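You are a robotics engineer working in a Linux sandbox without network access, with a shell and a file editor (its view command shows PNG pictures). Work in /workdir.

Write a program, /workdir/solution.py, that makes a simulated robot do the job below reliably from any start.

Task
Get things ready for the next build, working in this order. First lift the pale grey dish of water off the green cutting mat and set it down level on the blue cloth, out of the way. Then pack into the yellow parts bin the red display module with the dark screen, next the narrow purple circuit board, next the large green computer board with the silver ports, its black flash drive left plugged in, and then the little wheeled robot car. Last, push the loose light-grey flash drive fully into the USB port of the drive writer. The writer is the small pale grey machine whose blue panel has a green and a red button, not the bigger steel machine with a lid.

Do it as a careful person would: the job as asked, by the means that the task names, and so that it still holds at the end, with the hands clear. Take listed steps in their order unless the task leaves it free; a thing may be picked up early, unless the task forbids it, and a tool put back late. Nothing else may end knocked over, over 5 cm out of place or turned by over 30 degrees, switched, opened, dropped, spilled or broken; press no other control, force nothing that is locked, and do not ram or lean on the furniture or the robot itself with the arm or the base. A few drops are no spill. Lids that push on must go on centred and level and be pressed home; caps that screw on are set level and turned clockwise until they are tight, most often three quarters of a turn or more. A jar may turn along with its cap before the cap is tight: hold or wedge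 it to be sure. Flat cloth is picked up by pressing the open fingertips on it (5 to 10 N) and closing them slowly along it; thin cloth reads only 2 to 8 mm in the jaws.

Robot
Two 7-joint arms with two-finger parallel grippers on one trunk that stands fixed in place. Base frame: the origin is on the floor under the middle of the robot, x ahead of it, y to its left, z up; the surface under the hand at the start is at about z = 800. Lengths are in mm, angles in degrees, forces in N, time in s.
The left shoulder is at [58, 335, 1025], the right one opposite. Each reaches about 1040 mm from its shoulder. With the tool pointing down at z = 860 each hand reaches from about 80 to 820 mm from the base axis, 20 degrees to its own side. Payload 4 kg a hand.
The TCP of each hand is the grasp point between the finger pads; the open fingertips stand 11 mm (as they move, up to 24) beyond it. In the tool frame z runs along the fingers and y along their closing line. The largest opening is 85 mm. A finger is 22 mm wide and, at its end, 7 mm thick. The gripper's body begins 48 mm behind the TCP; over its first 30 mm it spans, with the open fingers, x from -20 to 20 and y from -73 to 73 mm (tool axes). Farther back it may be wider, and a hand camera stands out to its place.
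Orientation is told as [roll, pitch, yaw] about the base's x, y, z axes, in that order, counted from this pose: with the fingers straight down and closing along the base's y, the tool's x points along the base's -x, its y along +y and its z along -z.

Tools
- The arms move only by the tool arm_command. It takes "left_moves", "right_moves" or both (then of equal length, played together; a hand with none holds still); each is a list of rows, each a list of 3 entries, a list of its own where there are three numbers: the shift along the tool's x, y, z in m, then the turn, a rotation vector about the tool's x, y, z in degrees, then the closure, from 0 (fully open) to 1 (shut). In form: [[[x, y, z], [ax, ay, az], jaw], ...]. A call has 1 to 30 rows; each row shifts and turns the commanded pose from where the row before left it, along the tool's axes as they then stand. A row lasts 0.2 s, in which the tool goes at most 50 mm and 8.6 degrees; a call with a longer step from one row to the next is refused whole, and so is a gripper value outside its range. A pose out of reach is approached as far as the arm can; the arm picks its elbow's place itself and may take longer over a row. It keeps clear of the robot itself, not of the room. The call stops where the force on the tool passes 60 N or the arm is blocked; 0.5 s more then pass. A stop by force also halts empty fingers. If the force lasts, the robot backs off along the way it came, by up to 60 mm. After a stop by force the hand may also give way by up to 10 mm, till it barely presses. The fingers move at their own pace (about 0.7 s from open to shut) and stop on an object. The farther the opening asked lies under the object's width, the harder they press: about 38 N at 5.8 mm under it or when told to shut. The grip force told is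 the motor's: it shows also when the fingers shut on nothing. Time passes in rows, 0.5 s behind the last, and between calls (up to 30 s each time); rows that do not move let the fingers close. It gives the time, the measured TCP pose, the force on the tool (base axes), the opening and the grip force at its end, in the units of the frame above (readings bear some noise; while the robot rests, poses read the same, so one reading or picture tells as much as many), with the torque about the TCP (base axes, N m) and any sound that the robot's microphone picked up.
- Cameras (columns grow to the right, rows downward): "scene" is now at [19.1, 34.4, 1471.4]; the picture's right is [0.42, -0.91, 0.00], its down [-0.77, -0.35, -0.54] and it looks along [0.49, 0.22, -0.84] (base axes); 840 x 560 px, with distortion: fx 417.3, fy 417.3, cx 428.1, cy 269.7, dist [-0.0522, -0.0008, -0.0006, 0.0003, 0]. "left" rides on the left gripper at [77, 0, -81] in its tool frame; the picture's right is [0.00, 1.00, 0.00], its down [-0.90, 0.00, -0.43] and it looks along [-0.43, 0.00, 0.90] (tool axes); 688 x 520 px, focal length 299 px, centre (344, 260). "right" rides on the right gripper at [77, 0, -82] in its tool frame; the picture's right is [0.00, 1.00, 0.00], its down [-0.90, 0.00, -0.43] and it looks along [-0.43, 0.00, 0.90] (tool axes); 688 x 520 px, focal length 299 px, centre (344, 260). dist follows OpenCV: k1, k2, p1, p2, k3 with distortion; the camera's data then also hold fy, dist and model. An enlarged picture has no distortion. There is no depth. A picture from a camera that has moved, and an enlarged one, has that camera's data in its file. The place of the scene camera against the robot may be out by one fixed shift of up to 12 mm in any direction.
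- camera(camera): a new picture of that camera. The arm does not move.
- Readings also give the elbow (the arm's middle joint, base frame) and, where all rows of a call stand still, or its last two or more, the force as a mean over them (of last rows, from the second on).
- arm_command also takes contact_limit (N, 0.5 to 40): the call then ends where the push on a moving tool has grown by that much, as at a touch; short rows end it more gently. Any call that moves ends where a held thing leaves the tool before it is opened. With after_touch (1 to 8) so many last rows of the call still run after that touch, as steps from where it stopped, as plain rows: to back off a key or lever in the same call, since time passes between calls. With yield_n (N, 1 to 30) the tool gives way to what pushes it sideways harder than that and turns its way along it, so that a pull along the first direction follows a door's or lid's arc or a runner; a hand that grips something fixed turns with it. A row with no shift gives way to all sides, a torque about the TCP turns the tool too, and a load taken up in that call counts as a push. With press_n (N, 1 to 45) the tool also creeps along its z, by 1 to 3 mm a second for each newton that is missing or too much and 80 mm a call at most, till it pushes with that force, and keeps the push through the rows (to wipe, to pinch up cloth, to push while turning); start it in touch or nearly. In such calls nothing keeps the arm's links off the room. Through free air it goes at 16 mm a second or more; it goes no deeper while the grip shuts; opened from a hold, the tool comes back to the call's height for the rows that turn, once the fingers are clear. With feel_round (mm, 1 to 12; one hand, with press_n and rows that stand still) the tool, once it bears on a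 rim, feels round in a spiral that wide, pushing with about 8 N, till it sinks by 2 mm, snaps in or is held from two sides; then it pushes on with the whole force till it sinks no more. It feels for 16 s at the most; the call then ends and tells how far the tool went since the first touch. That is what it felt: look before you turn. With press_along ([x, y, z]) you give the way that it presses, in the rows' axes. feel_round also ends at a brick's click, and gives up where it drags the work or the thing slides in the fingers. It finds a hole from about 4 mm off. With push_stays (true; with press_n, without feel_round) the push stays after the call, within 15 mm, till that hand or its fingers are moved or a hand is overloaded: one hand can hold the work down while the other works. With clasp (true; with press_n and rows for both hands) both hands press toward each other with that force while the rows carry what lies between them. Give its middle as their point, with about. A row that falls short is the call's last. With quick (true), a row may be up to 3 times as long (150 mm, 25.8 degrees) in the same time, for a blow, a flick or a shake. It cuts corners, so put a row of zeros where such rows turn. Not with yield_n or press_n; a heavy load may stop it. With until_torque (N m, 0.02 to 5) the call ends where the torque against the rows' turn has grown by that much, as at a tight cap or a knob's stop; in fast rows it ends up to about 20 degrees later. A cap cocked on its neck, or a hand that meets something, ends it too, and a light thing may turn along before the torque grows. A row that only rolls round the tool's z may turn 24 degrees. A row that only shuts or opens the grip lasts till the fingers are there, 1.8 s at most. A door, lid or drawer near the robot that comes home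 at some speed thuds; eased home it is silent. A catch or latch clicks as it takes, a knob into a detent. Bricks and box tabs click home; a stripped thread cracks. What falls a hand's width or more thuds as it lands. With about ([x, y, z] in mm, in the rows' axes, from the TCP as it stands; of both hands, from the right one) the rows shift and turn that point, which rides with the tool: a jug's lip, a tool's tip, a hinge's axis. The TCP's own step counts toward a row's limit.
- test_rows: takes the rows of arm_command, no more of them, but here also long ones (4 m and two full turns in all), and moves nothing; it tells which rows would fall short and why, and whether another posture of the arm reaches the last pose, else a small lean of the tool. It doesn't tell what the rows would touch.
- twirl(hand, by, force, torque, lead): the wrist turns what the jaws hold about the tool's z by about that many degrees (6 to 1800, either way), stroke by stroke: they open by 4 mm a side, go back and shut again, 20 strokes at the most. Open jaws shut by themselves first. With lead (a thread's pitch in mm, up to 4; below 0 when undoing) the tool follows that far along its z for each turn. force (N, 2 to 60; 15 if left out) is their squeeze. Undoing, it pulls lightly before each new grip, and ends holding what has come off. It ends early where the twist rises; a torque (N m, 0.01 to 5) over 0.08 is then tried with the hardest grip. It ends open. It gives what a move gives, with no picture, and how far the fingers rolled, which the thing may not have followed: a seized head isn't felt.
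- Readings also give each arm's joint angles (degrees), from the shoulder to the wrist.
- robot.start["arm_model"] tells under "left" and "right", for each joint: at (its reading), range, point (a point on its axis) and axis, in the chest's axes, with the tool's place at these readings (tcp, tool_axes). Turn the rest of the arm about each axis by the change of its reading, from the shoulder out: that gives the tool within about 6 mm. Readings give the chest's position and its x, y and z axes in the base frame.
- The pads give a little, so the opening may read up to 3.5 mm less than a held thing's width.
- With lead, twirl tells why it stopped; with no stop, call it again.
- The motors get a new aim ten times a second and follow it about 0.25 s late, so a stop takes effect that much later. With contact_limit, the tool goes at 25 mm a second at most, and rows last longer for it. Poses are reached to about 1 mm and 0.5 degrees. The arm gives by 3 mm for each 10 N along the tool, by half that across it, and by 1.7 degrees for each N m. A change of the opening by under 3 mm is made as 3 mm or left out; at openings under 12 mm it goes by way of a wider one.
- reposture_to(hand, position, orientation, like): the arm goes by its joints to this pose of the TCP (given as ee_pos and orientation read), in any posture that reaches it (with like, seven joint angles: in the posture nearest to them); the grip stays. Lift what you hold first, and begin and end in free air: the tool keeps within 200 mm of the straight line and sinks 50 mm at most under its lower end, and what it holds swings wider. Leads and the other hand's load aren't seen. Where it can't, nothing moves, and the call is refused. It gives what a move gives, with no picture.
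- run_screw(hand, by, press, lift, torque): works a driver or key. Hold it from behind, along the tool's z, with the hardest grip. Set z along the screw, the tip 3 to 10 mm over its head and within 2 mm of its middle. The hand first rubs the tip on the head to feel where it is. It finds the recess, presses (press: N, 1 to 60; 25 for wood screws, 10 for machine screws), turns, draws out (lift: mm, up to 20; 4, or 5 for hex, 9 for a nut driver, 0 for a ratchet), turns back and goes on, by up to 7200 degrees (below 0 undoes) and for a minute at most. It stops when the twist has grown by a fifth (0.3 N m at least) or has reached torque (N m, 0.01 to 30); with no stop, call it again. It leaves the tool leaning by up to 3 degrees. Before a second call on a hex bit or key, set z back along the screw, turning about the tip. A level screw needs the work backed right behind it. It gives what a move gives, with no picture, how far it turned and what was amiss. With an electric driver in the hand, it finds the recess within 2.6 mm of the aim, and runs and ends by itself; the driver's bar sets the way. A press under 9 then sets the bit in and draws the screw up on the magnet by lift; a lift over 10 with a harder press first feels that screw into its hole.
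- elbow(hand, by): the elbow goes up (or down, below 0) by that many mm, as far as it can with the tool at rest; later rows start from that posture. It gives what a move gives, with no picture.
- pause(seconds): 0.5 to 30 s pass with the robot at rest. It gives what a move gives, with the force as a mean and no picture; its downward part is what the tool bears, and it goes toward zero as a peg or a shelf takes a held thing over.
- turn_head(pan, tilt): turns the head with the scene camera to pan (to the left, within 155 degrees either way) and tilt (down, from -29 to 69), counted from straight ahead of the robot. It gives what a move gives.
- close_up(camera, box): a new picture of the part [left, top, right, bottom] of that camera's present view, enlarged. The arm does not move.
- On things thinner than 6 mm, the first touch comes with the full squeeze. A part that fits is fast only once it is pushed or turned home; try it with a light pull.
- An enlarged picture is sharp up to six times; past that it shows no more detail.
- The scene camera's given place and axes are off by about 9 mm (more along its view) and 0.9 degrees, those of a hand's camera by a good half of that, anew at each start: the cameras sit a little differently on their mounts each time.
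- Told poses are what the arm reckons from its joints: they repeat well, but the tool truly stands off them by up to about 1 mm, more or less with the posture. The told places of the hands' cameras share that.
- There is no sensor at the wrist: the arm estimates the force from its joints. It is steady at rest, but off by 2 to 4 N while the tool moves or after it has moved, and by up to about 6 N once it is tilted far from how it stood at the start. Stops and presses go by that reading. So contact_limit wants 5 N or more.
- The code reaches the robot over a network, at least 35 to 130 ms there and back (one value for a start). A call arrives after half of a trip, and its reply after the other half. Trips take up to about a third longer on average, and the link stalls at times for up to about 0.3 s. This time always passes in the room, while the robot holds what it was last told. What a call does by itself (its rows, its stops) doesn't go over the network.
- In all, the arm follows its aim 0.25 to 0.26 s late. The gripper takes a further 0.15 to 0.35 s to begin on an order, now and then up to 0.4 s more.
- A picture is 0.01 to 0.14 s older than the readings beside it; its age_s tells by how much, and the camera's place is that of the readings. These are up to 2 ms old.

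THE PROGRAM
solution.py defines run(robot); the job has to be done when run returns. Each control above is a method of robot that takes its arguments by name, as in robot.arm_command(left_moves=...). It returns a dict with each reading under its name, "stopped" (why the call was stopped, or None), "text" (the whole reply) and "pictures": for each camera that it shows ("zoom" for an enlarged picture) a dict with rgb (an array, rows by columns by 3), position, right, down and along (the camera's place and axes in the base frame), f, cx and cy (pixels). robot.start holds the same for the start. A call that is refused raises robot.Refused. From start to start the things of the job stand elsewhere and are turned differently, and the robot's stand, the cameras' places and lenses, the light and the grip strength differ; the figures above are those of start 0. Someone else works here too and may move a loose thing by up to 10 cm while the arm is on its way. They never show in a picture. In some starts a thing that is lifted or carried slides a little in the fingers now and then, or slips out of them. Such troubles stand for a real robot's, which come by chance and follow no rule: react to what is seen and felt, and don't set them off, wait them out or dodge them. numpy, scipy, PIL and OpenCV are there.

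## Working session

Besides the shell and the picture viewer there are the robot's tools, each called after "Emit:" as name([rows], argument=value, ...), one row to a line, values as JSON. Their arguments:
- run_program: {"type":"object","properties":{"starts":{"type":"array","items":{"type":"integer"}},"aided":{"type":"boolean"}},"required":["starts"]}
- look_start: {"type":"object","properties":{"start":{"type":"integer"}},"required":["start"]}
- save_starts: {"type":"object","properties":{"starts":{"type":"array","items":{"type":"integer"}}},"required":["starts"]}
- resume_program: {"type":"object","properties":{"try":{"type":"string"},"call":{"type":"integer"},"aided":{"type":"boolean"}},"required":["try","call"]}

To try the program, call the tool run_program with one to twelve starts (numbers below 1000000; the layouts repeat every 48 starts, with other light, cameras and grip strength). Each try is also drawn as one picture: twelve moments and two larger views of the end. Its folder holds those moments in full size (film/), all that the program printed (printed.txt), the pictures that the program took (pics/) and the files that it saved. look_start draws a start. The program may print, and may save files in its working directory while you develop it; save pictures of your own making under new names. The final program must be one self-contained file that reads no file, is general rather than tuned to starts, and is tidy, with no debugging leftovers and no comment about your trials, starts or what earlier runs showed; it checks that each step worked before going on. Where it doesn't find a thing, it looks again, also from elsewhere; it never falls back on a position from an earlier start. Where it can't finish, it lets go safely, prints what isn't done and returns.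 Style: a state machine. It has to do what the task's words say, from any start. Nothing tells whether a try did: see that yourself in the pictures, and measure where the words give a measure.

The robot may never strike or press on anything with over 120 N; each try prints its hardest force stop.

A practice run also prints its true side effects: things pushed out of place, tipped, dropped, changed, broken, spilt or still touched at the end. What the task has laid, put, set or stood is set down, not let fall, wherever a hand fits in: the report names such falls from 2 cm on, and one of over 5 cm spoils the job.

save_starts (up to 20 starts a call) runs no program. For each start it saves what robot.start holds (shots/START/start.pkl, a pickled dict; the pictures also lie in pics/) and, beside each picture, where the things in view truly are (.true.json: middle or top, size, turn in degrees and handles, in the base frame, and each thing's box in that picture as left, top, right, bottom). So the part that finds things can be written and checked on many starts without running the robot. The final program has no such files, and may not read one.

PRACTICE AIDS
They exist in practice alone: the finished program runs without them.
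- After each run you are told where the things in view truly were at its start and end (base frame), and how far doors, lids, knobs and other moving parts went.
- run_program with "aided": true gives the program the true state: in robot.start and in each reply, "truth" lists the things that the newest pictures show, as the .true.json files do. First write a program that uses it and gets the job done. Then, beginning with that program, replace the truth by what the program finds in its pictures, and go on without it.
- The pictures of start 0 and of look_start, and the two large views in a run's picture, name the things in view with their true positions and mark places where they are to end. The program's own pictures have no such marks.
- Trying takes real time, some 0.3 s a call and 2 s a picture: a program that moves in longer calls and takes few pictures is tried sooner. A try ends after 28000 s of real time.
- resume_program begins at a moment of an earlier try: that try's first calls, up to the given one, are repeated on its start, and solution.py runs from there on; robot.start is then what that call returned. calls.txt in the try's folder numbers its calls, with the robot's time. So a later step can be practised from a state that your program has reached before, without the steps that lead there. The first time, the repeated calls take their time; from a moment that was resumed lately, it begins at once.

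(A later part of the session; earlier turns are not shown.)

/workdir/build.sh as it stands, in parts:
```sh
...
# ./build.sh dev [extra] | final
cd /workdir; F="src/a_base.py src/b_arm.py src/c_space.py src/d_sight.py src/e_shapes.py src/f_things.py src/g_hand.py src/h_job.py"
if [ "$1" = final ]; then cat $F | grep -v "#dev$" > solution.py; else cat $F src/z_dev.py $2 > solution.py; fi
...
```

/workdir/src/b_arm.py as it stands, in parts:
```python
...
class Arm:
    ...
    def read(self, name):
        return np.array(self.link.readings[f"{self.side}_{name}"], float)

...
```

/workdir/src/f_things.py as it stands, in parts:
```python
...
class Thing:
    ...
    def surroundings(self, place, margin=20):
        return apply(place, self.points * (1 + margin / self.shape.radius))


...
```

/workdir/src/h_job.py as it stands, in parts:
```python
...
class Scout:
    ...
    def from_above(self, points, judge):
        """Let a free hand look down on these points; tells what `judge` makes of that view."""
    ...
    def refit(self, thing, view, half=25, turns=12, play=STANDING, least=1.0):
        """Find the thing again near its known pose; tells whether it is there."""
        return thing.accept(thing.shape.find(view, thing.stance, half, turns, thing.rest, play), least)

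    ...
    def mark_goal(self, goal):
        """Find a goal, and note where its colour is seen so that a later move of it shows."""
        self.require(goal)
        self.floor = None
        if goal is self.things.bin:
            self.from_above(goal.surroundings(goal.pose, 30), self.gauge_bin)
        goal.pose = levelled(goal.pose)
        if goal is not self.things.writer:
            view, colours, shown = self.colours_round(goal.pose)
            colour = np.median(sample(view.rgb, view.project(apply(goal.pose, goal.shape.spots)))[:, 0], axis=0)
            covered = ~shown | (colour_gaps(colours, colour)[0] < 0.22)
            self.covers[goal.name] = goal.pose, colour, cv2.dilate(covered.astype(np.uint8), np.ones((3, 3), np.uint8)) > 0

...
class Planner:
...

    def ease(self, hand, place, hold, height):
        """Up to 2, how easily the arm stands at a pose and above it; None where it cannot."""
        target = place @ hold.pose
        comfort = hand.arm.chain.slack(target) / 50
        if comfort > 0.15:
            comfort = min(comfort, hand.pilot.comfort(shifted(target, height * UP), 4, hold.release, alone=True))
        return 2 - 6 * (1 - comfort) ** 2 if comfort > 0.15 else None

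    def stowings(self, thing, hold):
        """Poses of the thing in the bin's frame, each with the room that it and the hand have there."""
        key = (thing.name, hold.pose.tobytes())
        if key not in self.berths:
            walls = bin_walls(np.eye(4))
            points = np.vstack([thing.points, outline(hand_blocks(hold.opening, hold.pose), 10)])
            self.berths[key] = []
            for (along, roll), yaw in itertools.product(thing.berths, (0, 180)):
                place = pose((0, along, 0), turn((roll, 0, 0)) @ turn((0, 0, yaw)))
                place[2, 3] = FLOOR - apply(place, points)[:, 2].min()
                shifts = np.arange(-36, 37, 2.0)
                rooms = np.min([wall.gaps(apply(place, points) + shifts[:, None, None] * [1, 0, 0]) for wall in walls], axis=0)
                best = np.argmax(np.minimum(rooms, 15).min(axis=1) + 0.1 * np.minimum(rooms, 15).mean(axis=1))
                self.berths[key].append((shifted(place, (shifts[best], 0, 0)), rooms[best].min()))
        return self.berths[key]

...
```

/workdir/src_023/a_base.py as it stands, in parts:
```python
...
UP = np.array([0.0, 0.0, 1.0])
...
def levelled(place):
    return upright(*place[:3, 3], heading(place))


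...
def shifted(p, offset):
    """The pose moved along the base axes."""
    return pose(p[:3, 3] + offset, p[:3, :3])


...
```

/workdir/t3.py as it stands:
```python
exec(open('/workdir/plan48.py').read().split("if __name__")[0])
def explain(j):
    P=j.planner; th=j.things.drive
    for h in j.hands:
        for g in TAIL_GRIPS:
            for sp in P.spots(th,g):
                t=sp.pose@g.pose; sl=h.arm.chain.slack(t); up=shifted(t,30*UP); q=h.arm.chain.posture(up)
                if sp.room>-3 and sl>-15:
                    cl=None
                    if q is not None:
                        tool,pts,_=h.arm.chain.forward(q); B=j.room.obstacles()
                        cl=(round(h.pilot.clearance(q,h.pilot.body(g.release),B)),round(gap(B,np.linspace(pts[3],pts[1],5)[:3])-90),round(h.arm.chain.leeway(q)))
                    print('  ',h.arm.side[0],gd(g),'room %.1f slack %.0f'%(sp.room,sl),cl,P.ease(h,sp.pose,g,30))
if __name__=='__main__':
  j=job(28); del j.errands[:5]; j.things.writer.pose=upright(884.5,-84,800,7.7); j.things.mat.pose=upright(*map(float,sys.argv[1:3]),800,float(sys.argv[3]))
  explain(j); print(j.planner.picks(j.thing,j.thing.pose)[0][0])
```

```bash
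cd /workdir; cp -r src src_024; python - <<'E'
import re
p='src/h_job.py'; s=open(p).read()
old=s[s.index('    def ease(self'):s.index('    def stowings')]
new='''    def ease(self, hand, place, hold, height):
        """Up to 2, how easily the arm stands at a pose and above it, less where it barely fits; None where it cannot."""
        target = place @ hold.pose
        slack = hand.arm.chain.slack(target) / 50
        for margin, cost in ((4, 0), (0, 3)) if slack > 0.15 else ():
            comfort = min(slack, hand.pilot.comfort(shifted(target, height * UP), margin, hold.release, alone=True))
            if comfort > 0.15:
                return 2 - 6 * (1 - comfort) ** 2 - cost
        return None

'''
s=s.replace(old,new)
old=s[s.index('        if goal is self.things.bin:\n            self.from_above(goal.surroundings(goal.pose, 30), self.gauge_bin)'):s.index('        goal.pose = levelled(goal.pose)\n        if goal is not')]
new='''        if goal is self.things.bin:
            self.from_above(goal.surroundings(goal.pose, 30), self.gauge_bin)
        elif goal is self.things.writer:
            self.from_above(goal.surroundings(goal.pose, 30), lambda _, view: self.refit(goal, view))
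'''
s=s.replace(old,new)
open(p,'w').write(s)
E
./build.sh dev; python t3.py 624.9 49.4 0.1; cat src/f_things.py
```

```text
2274 solution.py
   l x-15 l65 w 7 room -0.6 slack 32 (-1, 147, 52) None
   l x-15 l65 w 7 room -0.6 slack 32 (-1, 147, 52) None
   l x-15 l72 w 7 room 3.8 slack 39 (4, 138, 50) -1.2996817270187428
   l x-15 l72 w 7 room 3.8 slack 39 (4, 138, 50) -1.2996817270187369
   r x-15 l65 w 7 room -0.6 slack 205 (-1, 137, 55) None
   r x-15 l65 w 7 room -0.6 slack 205 (-1, 137, 55) None
   r x-15 l72 w 7 room 3.8 slack 217 (4, 129, 52) -1.0
   r x-15 l72 w 7 room 3.8 slack 217 (4, 129, 52) -1.0
5.752822649584573


# ---------------------------------------------------------------- the things and the room

FLOOR, RIM = 4.0, 125.0
PORT_ON_WRITER = pose((-35.6, -30.4, 43))
DRIVE_AXIS = pose((0, 0, 3.5))
DRIVE_RESTS = [pose((0, 0, height), turn((roll, 0, 0))) @ inverse(DRIVE_AXIS)
               for roll, height in ((0, 3.5), (90, 8.5), (180, 3.5), (270, 8.5))]

# A grip is firm when it bears the push of plugging in.
Grip = collections.namedtuple("Grip", "pose width opening release firm", defaults=[False])
# One way up that a thing may lie: its look, its bulk, its grips, and the x at which a fingertip may press on it.
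Side = collections.namedtuple("Side", "shape solids grips press_at", defaults=[(), (), 0])
Spot = collections.namedtuple("Spot", "pose room height")


def grip(x, y, lowest, width, opening, yaw, tilt=0, rest=np.eye(4)):
    """A hold from above on a thing that lies as `rest` says; tilt raises the camera's side of the hand."""
    axes = turn((0, 0, yaw)) @ turn((0, tilt, 0)) @ FINGERS_DOWN
    tip = np.array([x, y, lowest + 11 * abs(np.sin(np.radians(tilt)))])
    return Grip(inverse(rest) @ pose(tip - fingertip(width) * axes[:, 2], axes), width, opening, opening)


def drive_grip(x, lean, roll):
    """A hold of the drive in mid air; lean is the angle between the fingers and the way the plug points."""
    width = 7 if roll % 180 else 17
    axes = turn((roll, 0, 0)) @ turn((0, lean - 90, 0)) @ FINGERS_DOWN
    tool = DRIVE_AXIS @ pose((x, 0, 0) - (fingertip(width) - 6) * axes[:, 2], axes)
    return Grip(tool, width, width + 16, width + 8, firm=x < 0)


PLUG_END_GRIPS = [drive_grip(13, 90, roll) for roll in (0, 180)]
TAIL_GRIPS = [drive_grip(x, lean, roll) for x, lean in ((-15, 65), (-15, 55), (-15, 72), (-15, 45), (-18, 51), (-15, 30))
              for roll in (0, 180, 90, 270)]


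class Thing:
    """Something to be found: the ways up that it may lie, where it goes and its last known pose."""

    def __init__(self, name, *sides, goal=None, berths=(), rests=(np.eye(4),)):
        self.name, self.sides, self.goal, self.berths, self.rests = name, sides, goal, berths, rests
        self.pose, self.lifted = None, False
        self.lies_as(sides[0].shape)

    def lies_as(self, shape):
        self.shape, self.solids, self.grips, self.press_at = next(side for side in self.sides if side.shape is shape)
        self.points = outline(self.blocks(np.eye(4)), 8) if self.solids else shape.points

    @property
    def looks(self):
        """The shapes and ways of lying to look for; only a thing that was lifted can have turned over."""
        return list(itertools.product([side.shape for side in self.sides[:1 + self.lifted]], self.rests[:2]))

    @property
    def rest(self):
        """The way of lying that is nearest to the pose."""
        return max(self.rests, key=lambda rest: (self.pose @ inverse(rest))[2, 2])

    @property
    def stance(self):
        """The frame that the thing lies on, without a tilt that is too slight to be told from none."""
        frame = self.pose @ inverse(self.rest)
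        return levelled(frame) if slant(frame) < 4 else frame

    @property
    def settled(self):
        return self.stance @ self.rest

    @property
    def tops(self):
        """Points on the upper side, for judging how near a finger may come."""
        return apply(self.pose, np.vstack([self.shape.points, self.shape.spots]))

    def accept(self, fit, least=1.0):
        """Take a fit's pose for the thing's if it is rated well enough; tells whether it is."""
        if fit.rating > least:
            self.pose = fit.pose
            self.lies_as(fit.shape)
        return fit.rating > least

    def blocks(self, place):
        return [Block(place, *bounds) for bounds in self.solids]

    def surroundings(self, place, margin=20):
        return apply(place, self.points * (1 + margin / self.shape.radius))


def bin_walls(place):
    """The bin's walls as blocks; the rear one is as thick as its ledge."""
    front = place @ pose((0, -110.5, FLOOR), turn((2.2, 0, 0)))
    walls = [Block(place, (-75, 75), (104, 118), (0, RIM)), Block(front, (-75, 75), (-6, 0), (0, 62))]
    for s in (-1, 1):
        side = place @ pose((s * 68, 0, FLOOR), turn((0, s * 2.2, 0)))
        walls += [Block(side, (0, s * 7), (-118, 118), (0, RIM - FLOOR)),
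                  Block(front, (s * 63, s * 75), (-6, 0), (0, RIM - FLOOR))]
    return walls


def top_grips(xs, y, lowest, width, opening, tilts=(14, 22)):
    return [grip(x, y, lowest, width, opening, yaw, tilt) for x in xs for yaw in (0, 180) for tilt in tilts]


def make_things():
    """A berth is (place along the bin, roll of the hand away from the nearer end wall)."""
    cloth = Thing("blue cloth", Side(CLOTH))
    box = Thing("parts bin", Side(BIN, [((-76, 76), (-118, 118), (0, RIM + 1))]))
    writer = Thing("drive writer", Side(WRITER, [((-65, 65), (-74, 74), (0, 35)), ((-65, 65), (3, 74), (0, 78)),
                                                 ((-46, -25), (-37, -24), (0, 43))]))
    dish = Thing("dish of water",
                 Side(DISH, [((-43, 43), (-62.5, 62.5), (0, 32))],
                      [grip(s * 41.5, 0, 9, 2.5, 24, yaw) for s in (-1, 1) for yaw in (90, -90)], None),
                 goal=cloth)
    display = Thing("display module",
                    Side(DISPLAY, [((-43, 43), (-25, 25), (0, 12.5))], top_grips((0, 12, -12, 24, 26, 28, 30, 32, 34), 1, 2, 50, 56)),
                    Side(DISPLAY_BACK, [((-43, 43), (-25, 25), (0, 7)), ((39, 42), (-18, 18), (0, 13))],
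                         top_grips((-12, 0, 12), 0, 0.5, 50, 58)),
                    goal=box, berths=[(57, 18)])
    purple = Thing("purple circuit board",
                   Side(PURPLE_BOARD, [((-33, 27), (-14.2, 14.2), (0, 14.6)), ((27, 33), (-11, 11), (0, 11))],
                        top_grips((-10, 0, 10), 0, 2.5, 28.4, 37), 15),
                   Side(PURPLE_BACK, [((-33, 33), (-14.2, 14.2), (0, 14))], top_grips((-10, 0, 10), 0, 0.5, 28.4, 37)),
                   goal=box, berths=[(-81, -24)])
    green = Thing("green computer board",
                  Side(GREEN_BOARD, [((-46.2, 40.6), (-28.4, 28.4), (0, 2)), ((-44, 22), (-30, 27.7), (0, 11)),
                                     ((22, 44), (-24.5, 26.6), (0, 18)), ((44, 78), (-8, 10), (9, 18))],
                       top_grips((34,), 1, 4, 51, 62) + top_grips((-13,), -1, 0.5, 57.6, 66), 33),
                  Side(GREEN_BACK, [((-46.2, 44), (-28.4, 30), (0, 19)), ((44, 78), (-10, 8), (2, 13))],
                       top_grips((12, 26), 0, 4, 56.8, 66), 15),
                  goal=box, berths=[(-16, 0)])
    car = Thing("robot car",
                Side(CAR, [((-66, 66), (-50, 50), (8, 14)), ((10, 57), (-62.5, 62.5), (0, 14)),
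                           ((-46.5, -8.5), (-62.5, 62.5), (0, 38)), ((-2, 52), (-28, 40), (14, 30))],
                     top_grips((12, 22), 6, 14.5, 68, 78, tilts=(6, 12)), 12),
                goal=box, berths=[(16, 0), (16, 4), (16, -4)])
    drive = Thing("flash drive",
                  Side(DRIVE, [((-23, 11), (-8.5, 8.5), (0, 7)), ((11, 23), (-6, 6), (1.2, 5.8))],
                       [grip(x, 0, 0.5, width, width + 16, yaw, tilt, rest) for rest, width in zip(DRIVE_RESTS, (17, 7, 17, 7))
                        for x in (13, -11)
                        for yaw, tilt in ((0, 0), (0, -10), (0, -20), (0, -30), (180, 0), (180, 30), (0, 22), (180, -22))]),
                  goal=writer, rests=DRIVE_RESTS)
    return types.SimpleNamespace(mat=Thing("cutting mat", Side(MAT)), cloth=cloth, bin=box, writer=writer, dish=dish,
                                 display=display, purple=purple, green=green, car=car, drive=drive)


class Room:
    """What the arms keep clear of. The bench's fixed furniture is placed by the cutting mat."""

    def __init__(self, things):
        self.things = things
        self.arms = []

    def furniture(self):
        mat = self.things.mat.pose
        if mat is None:
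            return [Block(np.eye(4), (100, 1200), (-1200, 1200), (0, BENCH + 150))]
        return [Block(mat, (111, 111), (56, 56), (412, 600), rounding=56),
                Block(mat, (165, 600), (-1000, 1000), (490, 600)),
                Block(mat, (300, 600), (86, 1000), (0, 500)),
                Block(mat, (175, 600), (-1000, -230), (0, 190)),
                Block(mat, (170, 600), (190, 1000), (0, 190)),
                Block(mat, (-130, 600), (330, 1000), (0, 130)),
                Block(mat, (-40, 600), (-1000, -320), (0, 56))]

    def bystanders(self):
        """The taller things that are not part of the job, and that a finger must not come down on."""
        mat = self.things.mat.pose
        return [Block(mat, (-149, -21), (-339, -261), (0, 40)), Block(mat @ upright(-26, -131, 0, 11), (-21, 21), (-9, 7), (0, 30))]

    def clutter(self, closely):
        """What lies about: one slab over the whole bench or, taken closely, over the cluttered parts of it."""
        slab = Block(np.eye(4), (100, 1200), (-1200, 1200), (0, BENCH + (3 if closely else 45)))
        if not closely:
            return [slab]
        mat, car = self.things.mat.pose, self.things.car
        return [slab, Block(mat, (-150, 600), (265, 1000), (0, 28)), Block(mat, (-125, 600), (-150, 55), (0, 28)),
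                Block(mat, (-170, 600), (-1000, -150), (0, 45)), *car.blocks(car.pose)]

    def hazards(self, thing):
        """Where a thing should not come to fall: off the bench's front edge, into the water, or the drive into the bin."""
        things = self.things
        zones = [Block(things.mat.pose, (-900, -350), (-1000, 1000), (-900, 900))]
        for other, margin in ((things.dish, 30), (things.bin, 40)):
            if other not in (thing, thing.goal):
                zones += [Block(other.pose, xs, ys, (-900, 900), margin) for xs, ys, _ in other.solids]
        return zones

    def obstacles(self, arm=None, closely=False):
        """Furniture, clutter, bin and writer; for an arm, also the other arm."""
        blocks = self.furniture() + self.clutter(closely)
        for thing in (self.things.bin, self.things.writer):
            if thing.pose is not None:
                blocks += thing.blocks(thing.pose)
        return blocks + [block for other in self.arms if arm and other is not arm for block in other.bulk()]
```

```bash
cd /workdir; python insstat.py 024; python insstat.py 023;  python insstat.py 020; cat insstat.py
```

```text
024_start12 w7 J6 -65 c(0.2 0.1 7.4) c(-0.3 0.9 7.7) c(-0.4 -1.1 7.4) c(1.4 0.2 7.5) c(-1.5 -0.2 7.4) c(-0.3 -0.3 7.3) feel(-9.4 -10.6 -6.3) p16(-9.5 -9.9 -6.8) !! TROUBLE t
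024_start12 w7 J6 -72 c(-0.3 -1.2 12.9) c(-0.2 0.8 12.6) c(-0.4 -1.3 12.7) c(1.2 -0.3 12.4) c(-1.3 -0.9 12.8) c(-0.1 -0.4 4.3) p16(-0.5 0.2 1.7) p22(-0.3 -0.1 0.5) SNAP == confirm f
024_start14 w7 J6 -23 c(-0.5 0.3 3.6) p16(-0.6 0.1 0.9) p22(-1.2 -0.5 -0.1) SNAP == confirm f
024_start20 w7 J6 -31 c(-0.4 0.4 11.0) c(-0.4 1.4 10.9) c(0.3 -0.7 11.3) c(1.3 1.2 11.2) c(-1.6 -0.4 11.1) c(0.5 0.6 11.0) feel(-1.6 -1.4 0.1) p16(-1.3 -1.1 -1.5) SNAP == confirm f
024_start33 w17 J6 -69 c(0.0 0.4 11.7) c(1.0 0.5 4.2) p16(1.5 0.2 0.2) p22(1.3 0.3 -1.9) SNAP == confirm f
024_start37 w7 J6 24 c(-0.1 0.3 11.2) c(-0.5 -0.5 11.7) c(-0.5 1.0 4.1) p16(-0.1 0.8 0.9) p22(-0.2 0.7 -0.7) SNAP == confirm f
024_start44 w17 J6 -66 c(-1.3 0.3 4.9) p16(-0.5 -0.3 1.1) p22(-0.5 0.1 -0.9) SNAP == confirm f
024_start7 w7 J6 14 c(-0.1 0.1 11.9) c(-0.9 0.7 11.8) c(-0.7 -1.6 12.1) c(0.8 -0.5 12.1) c(-1.8 0.3 11.9) c(0.1 0.0 12.1) feel(-7.2 1.0 4.4) p16(-7.1 0.6 4.0) p22(-6.4 0.7 3.4) p28(-2.8 0.3 -6.5) SNAP == confirm f
023_start11 w17 J6 14 c(0.6 0.6 10.4) feel(-1.3 -3.0 -1.4) p16(-1.5 -3.0 -1.6) p22(-1.4 -2.8 -2.5) SNAP == confirm f
023_start19 w18 J6 -54 c(0.5 -0.4 12.0) feel(-2.3 -1.5 -1.6) SNAP == confirm f
023_start47 w17 J6 -77 c(0.1 -0.2 11.4) feel(2.8 -0.8 -1.1) p16(2.1 -0.6 -3.6) p22(3.1 -0.3 -6.1) p28(5.1 0.0 -15.5) SNAP == confirm f
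023_start5 w17 J6 -88 c(1.4 -1.3 8.6) feel(-2.5 2.1 -4.2) p16(-1.8 1.9 -6.1) SNAP == confirm f
023_start57 w17 J6 -68 c(1.0 -0.3 10.7) feel(1.0 1.4 -1.2) p16(1.1 0.9 -3.1) SNAP == confirm f
023_start6 w7 J6 27 c(-0.1 -0.2 2.4) p16(-0.6 -0.4 0.1) p22(-0.7 0.0 -1.0) SNAP == confirm f
023_start62 w7 J6 27 c(-1.1 -1.4 2.7) p16(-0.5 -1.3 -0.6) p22(-0.6 -1.5 -1.7) SNAP == confirm f
023_start9 w17 J6 -3 c(-0.1 0.7 10.8) feel(3.1 6.6 7.4) p16(4.8 6.4 6.2) p22(8.2 6.6 4.3) p28(10.5 6.4 2.5) p34(10.0 6.4 -19.0) !! TROUBLE t
023_start95 w17 J6 -69 c(0.1 0.9 10.8) feel(-3.4 0.5 -0.6) p16(-3.5 0.7 -0.9) p22(-3.2 0.8 -2.3) SNAP == confirm f
020_start56 w7 J6 -13 c(0.1 -0.2 2.6) p16(1.3 -0.3 -1.7) SNAP == confirm f
020_start57 w16 J6 11 c(0.0 0.4 10.6) feel(-2.3 -2.7 0.8) !! TROUBLE t
020_start60 w7 J6 -13 c(0.6 -0.5 9.5) feel(1.8 1.7 -1.4) p16(1.7 1.5 -2.0) p22(1.4 1.4 -3.3) SNAP == confirm f
020_start67 w17 J6 -53 c(-0.1 -0.1 3.4) p16(0.3 -0.4 -1.1) p22(0.1 -0.3 -2.2) SNAP == confirm f
020_start68 w7 J6  c(0.0 0.0 11.1) feel(-3.0 -0.1 0.2) p16(-3.0 0.1 -1.4) SNAP == confirm f
020_start71 w7 J6 -59 c(-0.1 0.0 2.8) p16(0.7 -0.1 -0.1) p22(0.7 -0.1 -1.3) SNAP == confirm f
020_start77 w7 J6 23 c(-0.3 0.2 2.9) p16(0.3 -0.1 -0.1) p22(0.2 0.1 -1.4) SNAP == confirm f
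020_start82 !! TROUBLE t
020_start82 w17 J6 -57 c(0.1 1.0 3.1) p16(0.0 1.2 0.2) p22(0.9 0.8 -1.0) SNAP == confirm f
020_start90 w7 J6 -60 c(-0.2 0.3 2.4) p16(-0.4 0.1 -0.5) p22(-0.4 -0.1 -0.7) p28(-0.8 -0.3 -1.7) SNAP == confirm f
020_start95 w17 J6 2 c(-0.7 0.5 11.0) feel(1.6 -2.6 4.2) !! TROUBLE t
import glob,re,sys
for d in sorted(glob.glob('runs/%s_start*'%sys.argv[1])):
    L=open(d+'/log.txt').read().split('\n')
    for i,l in enumerate(L):
        if l.startswith('== insert'):
            out=[];z0=None
            for m in L[i+1:i+60]:
                if m.startswith(('==','!!')): out.append(m[:12]); break
                g=re.search(r' P (\S+) (\S+) (\S+) O (\S+) (\S+) (\S+) F (\S+) (\S+) (\S+) w (\S+)',m)
                if g:
                    p=[float(x) for x in g.groups()]
                    if z0 is None: z0=p; out.append('w%.0f J6 %s'%(p[9],(re.search(r'Q (.*)',m).group(1).split()+['']*7)[5])); continue
                    k='feel' if 'feel_round' in m else 'p'+re.search(r"press_n': (\d+)",m).group(1) if 'press_n' in m else 'c' if 'contact' in m else None
                    if k: out.append('%s(%.1f %.1f %.1f)'%(k,p[0]-z0[0],p[1]-z0[1],p[2]-z0[2]+17))
                elif 'snap' in m: out.append('SNAP')
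            print(d[5:],*out)
```

```bash
cd /workdir; cat src/a_base.py src/b_arm.py
```

```text
import collections
import contextlib
import copy
import functools
import itertools
import types

import cv2
import numpy as np
from scipy.optimize import least_squares
from scipy.spatial.transform import Rotation

BENCH = 800.0
UP = np.array([0.0, 0.0, 1.0])
FINGERS_DOWN = np.diag([-1.0, 1.0, -1.0])


class Trouble(Exception):
    """A step did not go as planned; the state machine decides what comes next, and bears only so much weight of these."""

    def __init__(self, message, weight=1):
        super().__init__(message)
        self.weight = weight


# ---------------------------------------------------------------- poses (4 x 4 matrices)

def pose(position=(0, 0, 0), axes=np.eye(3)):
    result = np.eye(4)
    result[:3, :3] = axes
    result[:3, 3] = position
    return result


def turn(vector):
    """Rotation matrix of a rotation vector in degrees."""
    return Rotation.from_rotvec(vector, degrees=True).as_matrix()


def turn_between(a, b):
    """Rotation vector in degrees, in a's own axes, that leads from pose a to pose b."""
    return Rotation.from_matrix(a[:3, :3].T @ b[:3, :3]).as_rotvec(degrees=True)


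def upright(x, y, z, yaw):
    return pose((x, y, z), turn((0, 0, yaw)))


def square_to(position, normal):
    return pose(position, Rotation.align_vectors([normal], [UP])[0].as_matrix())


def heading(p):
    return np.degrees(np.arctan2(p[1, 0], p[0, 0]))


def levelled(place):
    return upright(*place[:3, 3], heading(place))


def slant(place):
    return np.degrees(np.arccos(np.clip(place[2, 2], -1, 1)))


def points_down(tool):
    return tool[2, 2] < -0.72


def apply(p, points):
    return np.asarray(points, float) @ p[:3, :3].T + p[:3, 3]


def inverse(p):
    return pose(-p[:3, :3].T @ p[:3, 3], p[:3, :3].T)


def shifted(p, offset):
    """The pose moved along the base axes."""
    return pose(p[:3, 3] + offset, p[:3, :3])


def nudged(p, delta):
    """The pose moved along and turned about its own axes by a six-vector."""
    return p @ pose(delta[:3], turn(delta[3:]))


def distance(a, b):
    return np.linalg.norm(a[:3, 3] - b[:3, 3])


def angle(a, b):
    return np.linalg.norm(turn_between(a, b))


def unit(vector):
    return vector / np.linalg.norm(vector, axis=-1, keepdims=True)


def tool_axes(yaw, lean=0.0, toward=0.0):
    """Fingers down, turned by yaw, then leaned so that they point toward a compass direction."""
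    hinge = np.array([np.sin(np.radians(toward)), -np.cos(np.radians(toward)), 0.0])
    return turn(lean * hinge) @ turn((0, 0, yaw)) @ FINGERS_DOWN


def blend(a, b, step, step_deg):
    """Evenly spaced poses on the straight way from a (left out) to b."""
    rotation = turn_between(a, b)
    count = int(max(1, np.ceil(distance(a, b) / step), np.ceil(np.linalg.norm(rotation) / step_deg)))
    return [pose(a[:3, 3] + t * (b[:3, 3] - a[:3, 3]), a[:3, :3] @ turn(t * rotation))
            for t in np.arange(1, count + 1) / count]


# ---------------------------------------------------------------- pictures

class View:
    """One picture with its camera's told pose, and the pose that is believed."""

    def __init__(self, picture):
        self.rgb = np.asarray(picture["rgb"])
        axes = np.column_stack([picture["right"], picture["down"], picture["along"]])
        self.told = self.pose = pose(picture["position"], Rotation.from_matrix(axes).as_matrix())
        self.focal = np.array([picture["f"], picture.get("fy", picture["f"])])
        self.centre = np.array([picture["cx"], picture["cy"]]) - 0.5
        self.dist = np.array(picture.get("dist", np.zeros(5)), float)
        self.screens = []

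    def tones(self):
        return tones(cv2.GaussianBlur(self.rgb, (0, 0), 0.6))

    def project(self, points):
        local = apply(inverse(self.pose), points)
        depth = np.maximum(local[..., 2], 1e-3)
        x, y = np.clip(local[..., 0] / depth, -2, 2), np.clip(local[..., 1] / depth, -2, 2)
        k1, k2, p1, p2, k3 = self.dist
        r = x * x + y * y
        radial = 1 + r * (k1 + r * (k2 + r * k3))
        bent = np.stack([x * radial + 2 * p1 * x * y + p2 * (r + 2 * x * x),
                         y * radial + p1 * (r + 2 * y * y) + 2 * p2 * x * y], axis=-1)
        return bent * self.focal + self.centre

    def holds(self, pixels, margin=1):
        size = np.array(self.rgb.shape[1::-1])
        return np.all((pixels >= margin) & (pixels <= size - 1 - margin), axis=-1)

    def shows(self, points):
        """Which points are in the picture and not behind one of the blocks listed as screens."""
        seen = self.holds(self.project(points), 3)
        for block in self.screens:
            seen &= ~block.crossed(self.pose[:3, 3], points)
        return seen

    def flatten(self, frame, half, scale):
        """The picture laid onto the x-y plane of a frame (columns along x, rows along y)."""
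        xs, ys = (np.arange(-h, h + 1e-6, 1 / scale) for h in np.broadcast_to(half, 2))
        grid = np.stack([*np.meshgrid(xs, ys), np.zeros((len(ys), len(xs)))], axis=-1)
        pixels = self.project(apply(frame, grid)).astype(np.float32)
        source = self.rgb
        surplus = self.focal[0] / distance(self.pose, frame) / scale
        if surplus > 1.5:
            source = cv2.GaussianBlur(source, (0, 0), 0.4 * surplus)
        flat = cv2.remap(source, pixels[..., 0], pixels[..., 1], cv2.INTER_LINEAR)
        return flat, self.holds(pixels)


def crossing(origins, rays, seen):
    """Least-squares meeting points of rays (views x points x 3), and each ray's miss as seen from 250 mm."""
    across = (np.eye(3) - rays[..., :, None] * rays[..., None, :]) * seen[..., None, None]
    pull = np.einsum("vpij,vj->pi", across, origins)
    points = np.linalg.solve(across.sum(axis=0) + 1e-9 * np.eye(3), pull[..., None])[..., 0]
    return points, 250 * np.einsum("vpij,vpj->vpi", across, unit(points - origins[:, None]))


def twins(marks, others, shift, radius):
    """For each mark, the place of the other view's likest mark near where the shift puts it, and whether it stands out."""
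    (places, codes), (other_places, other_codes) = marks, others
    unlike = np.sqrt(np.maximum((codes ** 2).sum(1)[:, None] + (other_codes ** 2).sum(1) - 2 * codes @ other_codes.T, 0))
    unlike[np.linalg.norm(places[:, None] + shift - other_places, axis=2) > radius] = 1e4
    best = np.argsort(unlike, axis=1)[:, :2]
    nearest, second = np.take_along_axis(unlike, best, axis=1).T
    return other_places[best[:, 0]], nearest < np.minimum(0.72 * second, 300)


def shared_marks(views, frame, half=230, scale=1.2):
    """Rays, in each camera's own axes, to marks on the bench that several views show."""
    sift = cv2.SIFT_create(2500, contrastThreshold=0.015)
    found = []
    for view in views:
        flat, inside = view.flatten(frame, half, scale)
        inside = cv2.erode(inside.astype(np.uint8), np.ones((15, 15), np.uint8))
        keys, codes = sift.detectAndCompute(cv2.cvtColor(flat, cv2.COLOR_RGB2GRAY), inside)
        if len(keys) < 20:
            raise Trouble("a picture shows too little of the bench")
        found.append((np.array([key.pt for key in keys]) / scale - half, codes))
    rays, seen = [], []
    for view, marks in zip(views, found):
        places, paired = twins(found[0], marks, 0, 120)
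        shifts = np.vstack([(places - found[0][0])[paired], (0, 0)])
        common = shifts[np.argmax((np.linalg.norm(shifts[:, None] - shifts, axis=2) < 10).sum(axis=1))]
        places, paired = twins(found[0], marks, common, 32)
        rays.append(unit(apply(inverse(view.pose) @ frame, np.column_stack([places, np.zeros(len(places))]))))
        seen.append(paired)
    keep = np.sum(seen, axis=0) >= 3
    return np.array(rays)[:, keep], np.array(seen)[:, keep]


def calibrate(views, overview, frame):
    """Corrections of the hand camera's and the head camera's mounts under which all their views agree."""
    rays, seen = shared_marks([*views, overview], frame)

    def misses(delta):
        cameras = np.array([nudged(view.told, delta[:6]) for view in views] + [nudged(overview.told, delta[6:])])
        world = np.einsum("vij,vpj->vpi", cameras[:, :3, :3], rays)
        return crossing(cameras[:, :3, 3], world, seen)[1]

    delta = np.zeros(12)
    firmness = np.repeat([0.05, 0.5, 0.03, 0.4], 3)
    for limit in (5.0, 2.5, 1.5):
        if seen.shape[1] < 25 or seen[-1].sum() < 8:
            raise Trouble("too few marks to calibrate the cameras")
        delta = least_squares(lambda d: np.r_[misses(d)[seen].ravel(), d * firmness],
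                              delta, loss="soft_l1", f_scale=limit / 4).x
        good = np.linalg.norm(misses(delta), axis=2).max(axis=0) < limit
        rays, seen = rays[:, good], seen[:, good]
    return nudged(np.eye(4), delta[:6]), nudged(np.eye(4), delta[6:])

# ---------------------------------------------------------------- the arm's kinematics

LINK_RADIUS, ELBOW_RADIUS = 52, 90


class Chain:
    """Joint model of one arm, used to foresee reach, joint limits and where the links go."""

    def __init__(self, model, chest):
        self.at = np.array(model["at"])
        self.limits = np.array(model["range"])
        self.points = apply(chest, model["point"])
        self.axes = unit(np.array(model["axis"]) @ chest[:3, :3].T)
        axes = Rotation.from_matrix(np.array(model["tool_axes"]).T).as_matrix()
        self.tool = chest @ pose(model["tcp"], axes)
        self.shoulder = self.points[1]
        self.hand_length = np.linalg.norm(self.points[5] - self.tool[:3, 3])
        self.span = np.linalg.norm(np.diff(self.points[1:6:2], axis=0), axis=1).sum()
        self.folded = np.linalg.norm(self.forward(np.eye(7)[3] * self.limits[3, 1])[1][5] - self.shoulder)
        self.postures = {}

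    def forward(self, joints):
        """Tool pose, and a point on and the direction of each joint axis."""
        moved, points, axes = np.eye(4), [], []
        for point, axis, spin in zip(self.points, self.axes, turn(self.axes * (joints - self.at)[:, None])):
            points.append(apply(moved, point))
            axes.append(moved[:3, :3] @ axis)
            moved = moved @ pose(point - spin @ point, spin)
        return moved @ self.tool, np.array(points), np.array(axes)

    def track(self, joints, target, rounds=2, raise_elbow=0.0, drift=np.zeros(7)):
        """Smallest joint change that brings the tool to a nearby target; the last two arguments swing the elbow."""
        for _ in range(rounds):
            tool, points, axes = self.forward(joints)
            jacobian = np.vstack([np.cross(axes, tool[:3, 3] - points).T / 300, axes.T])
            error = np.r_[(target[:3, 3] - tool[:3, 3]) / 300,
                          tool[:3, :3] @ np.radians(turn_between(tool, target))]
            solver = jacobian.T @ np.linalg.inv(jacobian @ jacobian.T + 2e-4 * np.eye(6))
            wish = drift + np.r_[np.cross(axes[:3], points[3] - points[:3])[:, 2], np.zeros(4)] * raise_elbow / 400
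            change = solver @ error + wish - solver @ jacobian @ wish
            joints = joints + np.degrees(change / max(1.0, np.abs(change).max() / 0.5))
        return joints

    def slack(self, target):
        """How many mm the arm is short of being stretched out or folded up, with the tool at this pose."""
        reach = np.linalg.norm(target[:3, 3] - self.hand_length * target[:3, 2] - self.shoulder)
        return min(self.span - reach, reach - self.folded - 10)

    def leeway(self, joints):
        """Degrees to the nearest joint limit; the elbow's stretch is judged by slack instead."""
        room = np.minimum(joints - self.limits[:, 0], self.limits[:, 1] - joints)
        room[[0, 2, 4, 6]] -= 12
        room[3] = self.limits[3, 1] - joints[3]
        return room.min()

    def posture(self, target):
        """Joint angles for a tool pose with the elbow up, or None where there are none."""
        key = target.round(3).tobytes()
        if key not in self.postures:
            self.postures[key] = self.solve(target) if self.slack(target) >= 4 else None
        return self.postures[key]

    def solve(self, target):
        joints = self.track(np.array([0.0, 35, 0, 70, 0, 70, 0]), target, 12)
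        joints = self.track(self.track(joints, target, 12, raise_elbow=0.8), target)
        options = []
        for flip_shoulder, flip_wrist in itertools.product((0, 1), repeat=2):
            option = joints + 180 * np.array([flip_shoulder, 0, flip_shoulder, 0, flip_wrist, 0, flip_wrist])
            option[[1, 5]] *= [1 - 2 * flip_shoulder, 1 - 2 * flip_wrist]
            options.append((option + 180) % 360 - 180)
        joints = max(options, key=lambda q: 3 * min(self.leeway(q), 15) - 0.1 * np.abs(q[[0, 2, 4]]).sum())
        for _ in range(10):
            if abs(joints[6]) > 158:
                joints = self.track(self.track(joints, target, 1, drift=-0.3 * np.sign(joints) * np.eye(7)[6]), target)
        tool = self.forward(joints)[0]
        reached = distance(tool, target) < 3 and angle(tool, target) < 1
        return joints if reached and self.leeway(joints) > 0 else None


# ---------------------------------------------------------------- the robot

class Link:
    """The robot, and the newest readings it gave."""

    def __init__(self, robot):
        self.robot = robot
        self.start = robot.start
        self.readings = dict(robot.start)
        self.sounds = []

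    def call(self, name, **arguments):
        try:
            reply = getattr(self.robot, name)(**arguments)
        except self.robot.Refused as refusal:
            raise Trouble(f"{name} was refused: {refusal}") from refusal
        self.readings.update(reply)
        self.sounds += [line for line in reply["text"].splitlines() if line.startswith("heard")]
        return reply


class Camera:
    """A camera; one that rides on an arm is placed by the tool's reading, so that the two always agree."""

    def __init__(self, link, name, arm=None):
        self.link, self.name, self.arm = link, name, arm
        self.correction = np.eye(4)
        self.whole = View(link.start["pictures"][name])
        self.mount = inverse(arm.pose) @ self.whole.told if arm else None

    def placed(self, view):
        if self.arm:
            view.told = self.arm.pose @ self.mount
        view.pose = view.told @ self.correction
        return view

    def picture(self):
        self.whole = View(self.link.call("camera", camera=self.name)["pictures"][self.name])
        return self.placed(copy.copy(self.whole))

    def close_up(self, points):
        """An enlarged picture of the part of the view that holds these points."""
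        size = np.array(self.whole.rgb.shape[1::-1])
        pixels = self.placed(self.whole).project(points)
        low, high = np.clip(pixels.min(axis=0), 0, size), np.clip(pixels.max(axis=0), 0, size)
        half = size / 2 * np.clip(((high - low) / size).max(), 1 / 6, 0.95)
        middle = np.clip((low + high) / 2, half, size - half)
        box = [int(round(v)) for v in (*(middle - half), *(middle + half))]
        return self.placed(View(self.link.call("close_up", camera=self.name, box=box)["pictures"]["zoom"]))


class Arm:
    def __init__(self, link, side):
        self.link, self.side = link, side
        self.sign = 1 if side == "left" else -1
        chest = pose(link.readings["chest position"], np.array(link.readings["chest axes"]).T)
        self.chain = Chain(link.readings["arm_model"][side], chest)
        self.camera = Camera(link, side, self)
        self.closure = 0.0

    def read(self, name):
        return np.array(self.link.readings[f"{self.side}_{name}"], float)

    @property
    def pose(self):
        axes = Rotation.from_euler("xyz", self.read("orientation"), degrees=True).as_matrix()
        return pose(self.read("ee_pos"), axes @ FINGERS_DOWN)

    @property
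    def joints(self):
        return self.read("joint angles")

    @property
    def width(self):
        return float(self.read("gripper_width"))

    def send(self, rows, **options):
        """Play rows of (shift in mm, turn in degrees); tells why they were stopped, if they were."""
        rows = [[[float(v) / 1000 for v in shift], [float(v) for v in spin], self.closure] for shift, spin in rows]
        for first in range(0, len(rows), 30):
            reply = self.link.call("arm_command", **{f"{self.side}_moves": rows[first:first + 30]}, **options)
            if reply["stopped"]:
                return reply["stopped"]
        return None

    def follow(self, poses, rest=2, **options):
        rows = [(apply(inverse(a), b[:3, 3]), turn_between(a, b)) for a, b in zip([self.pose, *poses], poses)]
        return self.send(rows + [(np.zeros(3), np.zeros(3))] * rest, **options)

    def line(self, target, step=40, step_deg=8, **options):
        return self.follow(blend(self.pose, target, step, step_deg), **options)

    def set_width(self, width):
        self.closure = float(np.clip(1 - width / 85, 0, 1))
        self.follow([], rest=4)
        return self.width

    def reposture(self, target):
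        """Go to a pose by the joints, in the plainest posture; tells whether the robot found a way."""
        orientation = Rotation.from_matrix(target[:3, :3] @ FINGERS_DOWN).as_euler("xyz", degrees=True)
        for _ in range(5):
            with contextlib.suppress(Trouble):
                return not self.link.call("reposture_to", hand=self.side, position=target[:3, 3].tolist(),
                                          orientation=orientation.tolist(), like=self.chain.posture(target).tolist())["stopped"]
        return False

    def bulk(self):
        """Blocks round the hand and the links, for the other arm to keep clear of."""
        points = self.chain.forward(self.joints)[1][[1, 3, 5]]
        blocks = [Block(self.pose, (-20, 20), (-73, 73), (-100, 24)), Block(self.pose, (-53, 96), (-48, 48), (-320, -83))]
        for start, end in zip(points, points[1:]):
            blocks.append(Block(square_to(start, end - start), (0, 0), (0, 0), (-40, np.linalg.norm(end - start) + 40), LINK_RADIUS))
        return blocks

    def facing(self, point, axes, span):
        """The tool pose with these axes whose camera looks straight at a point from a distance."""
        return pose(point - axes @ apply(self.camera.mount, (0, 0, span)), axes)
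```

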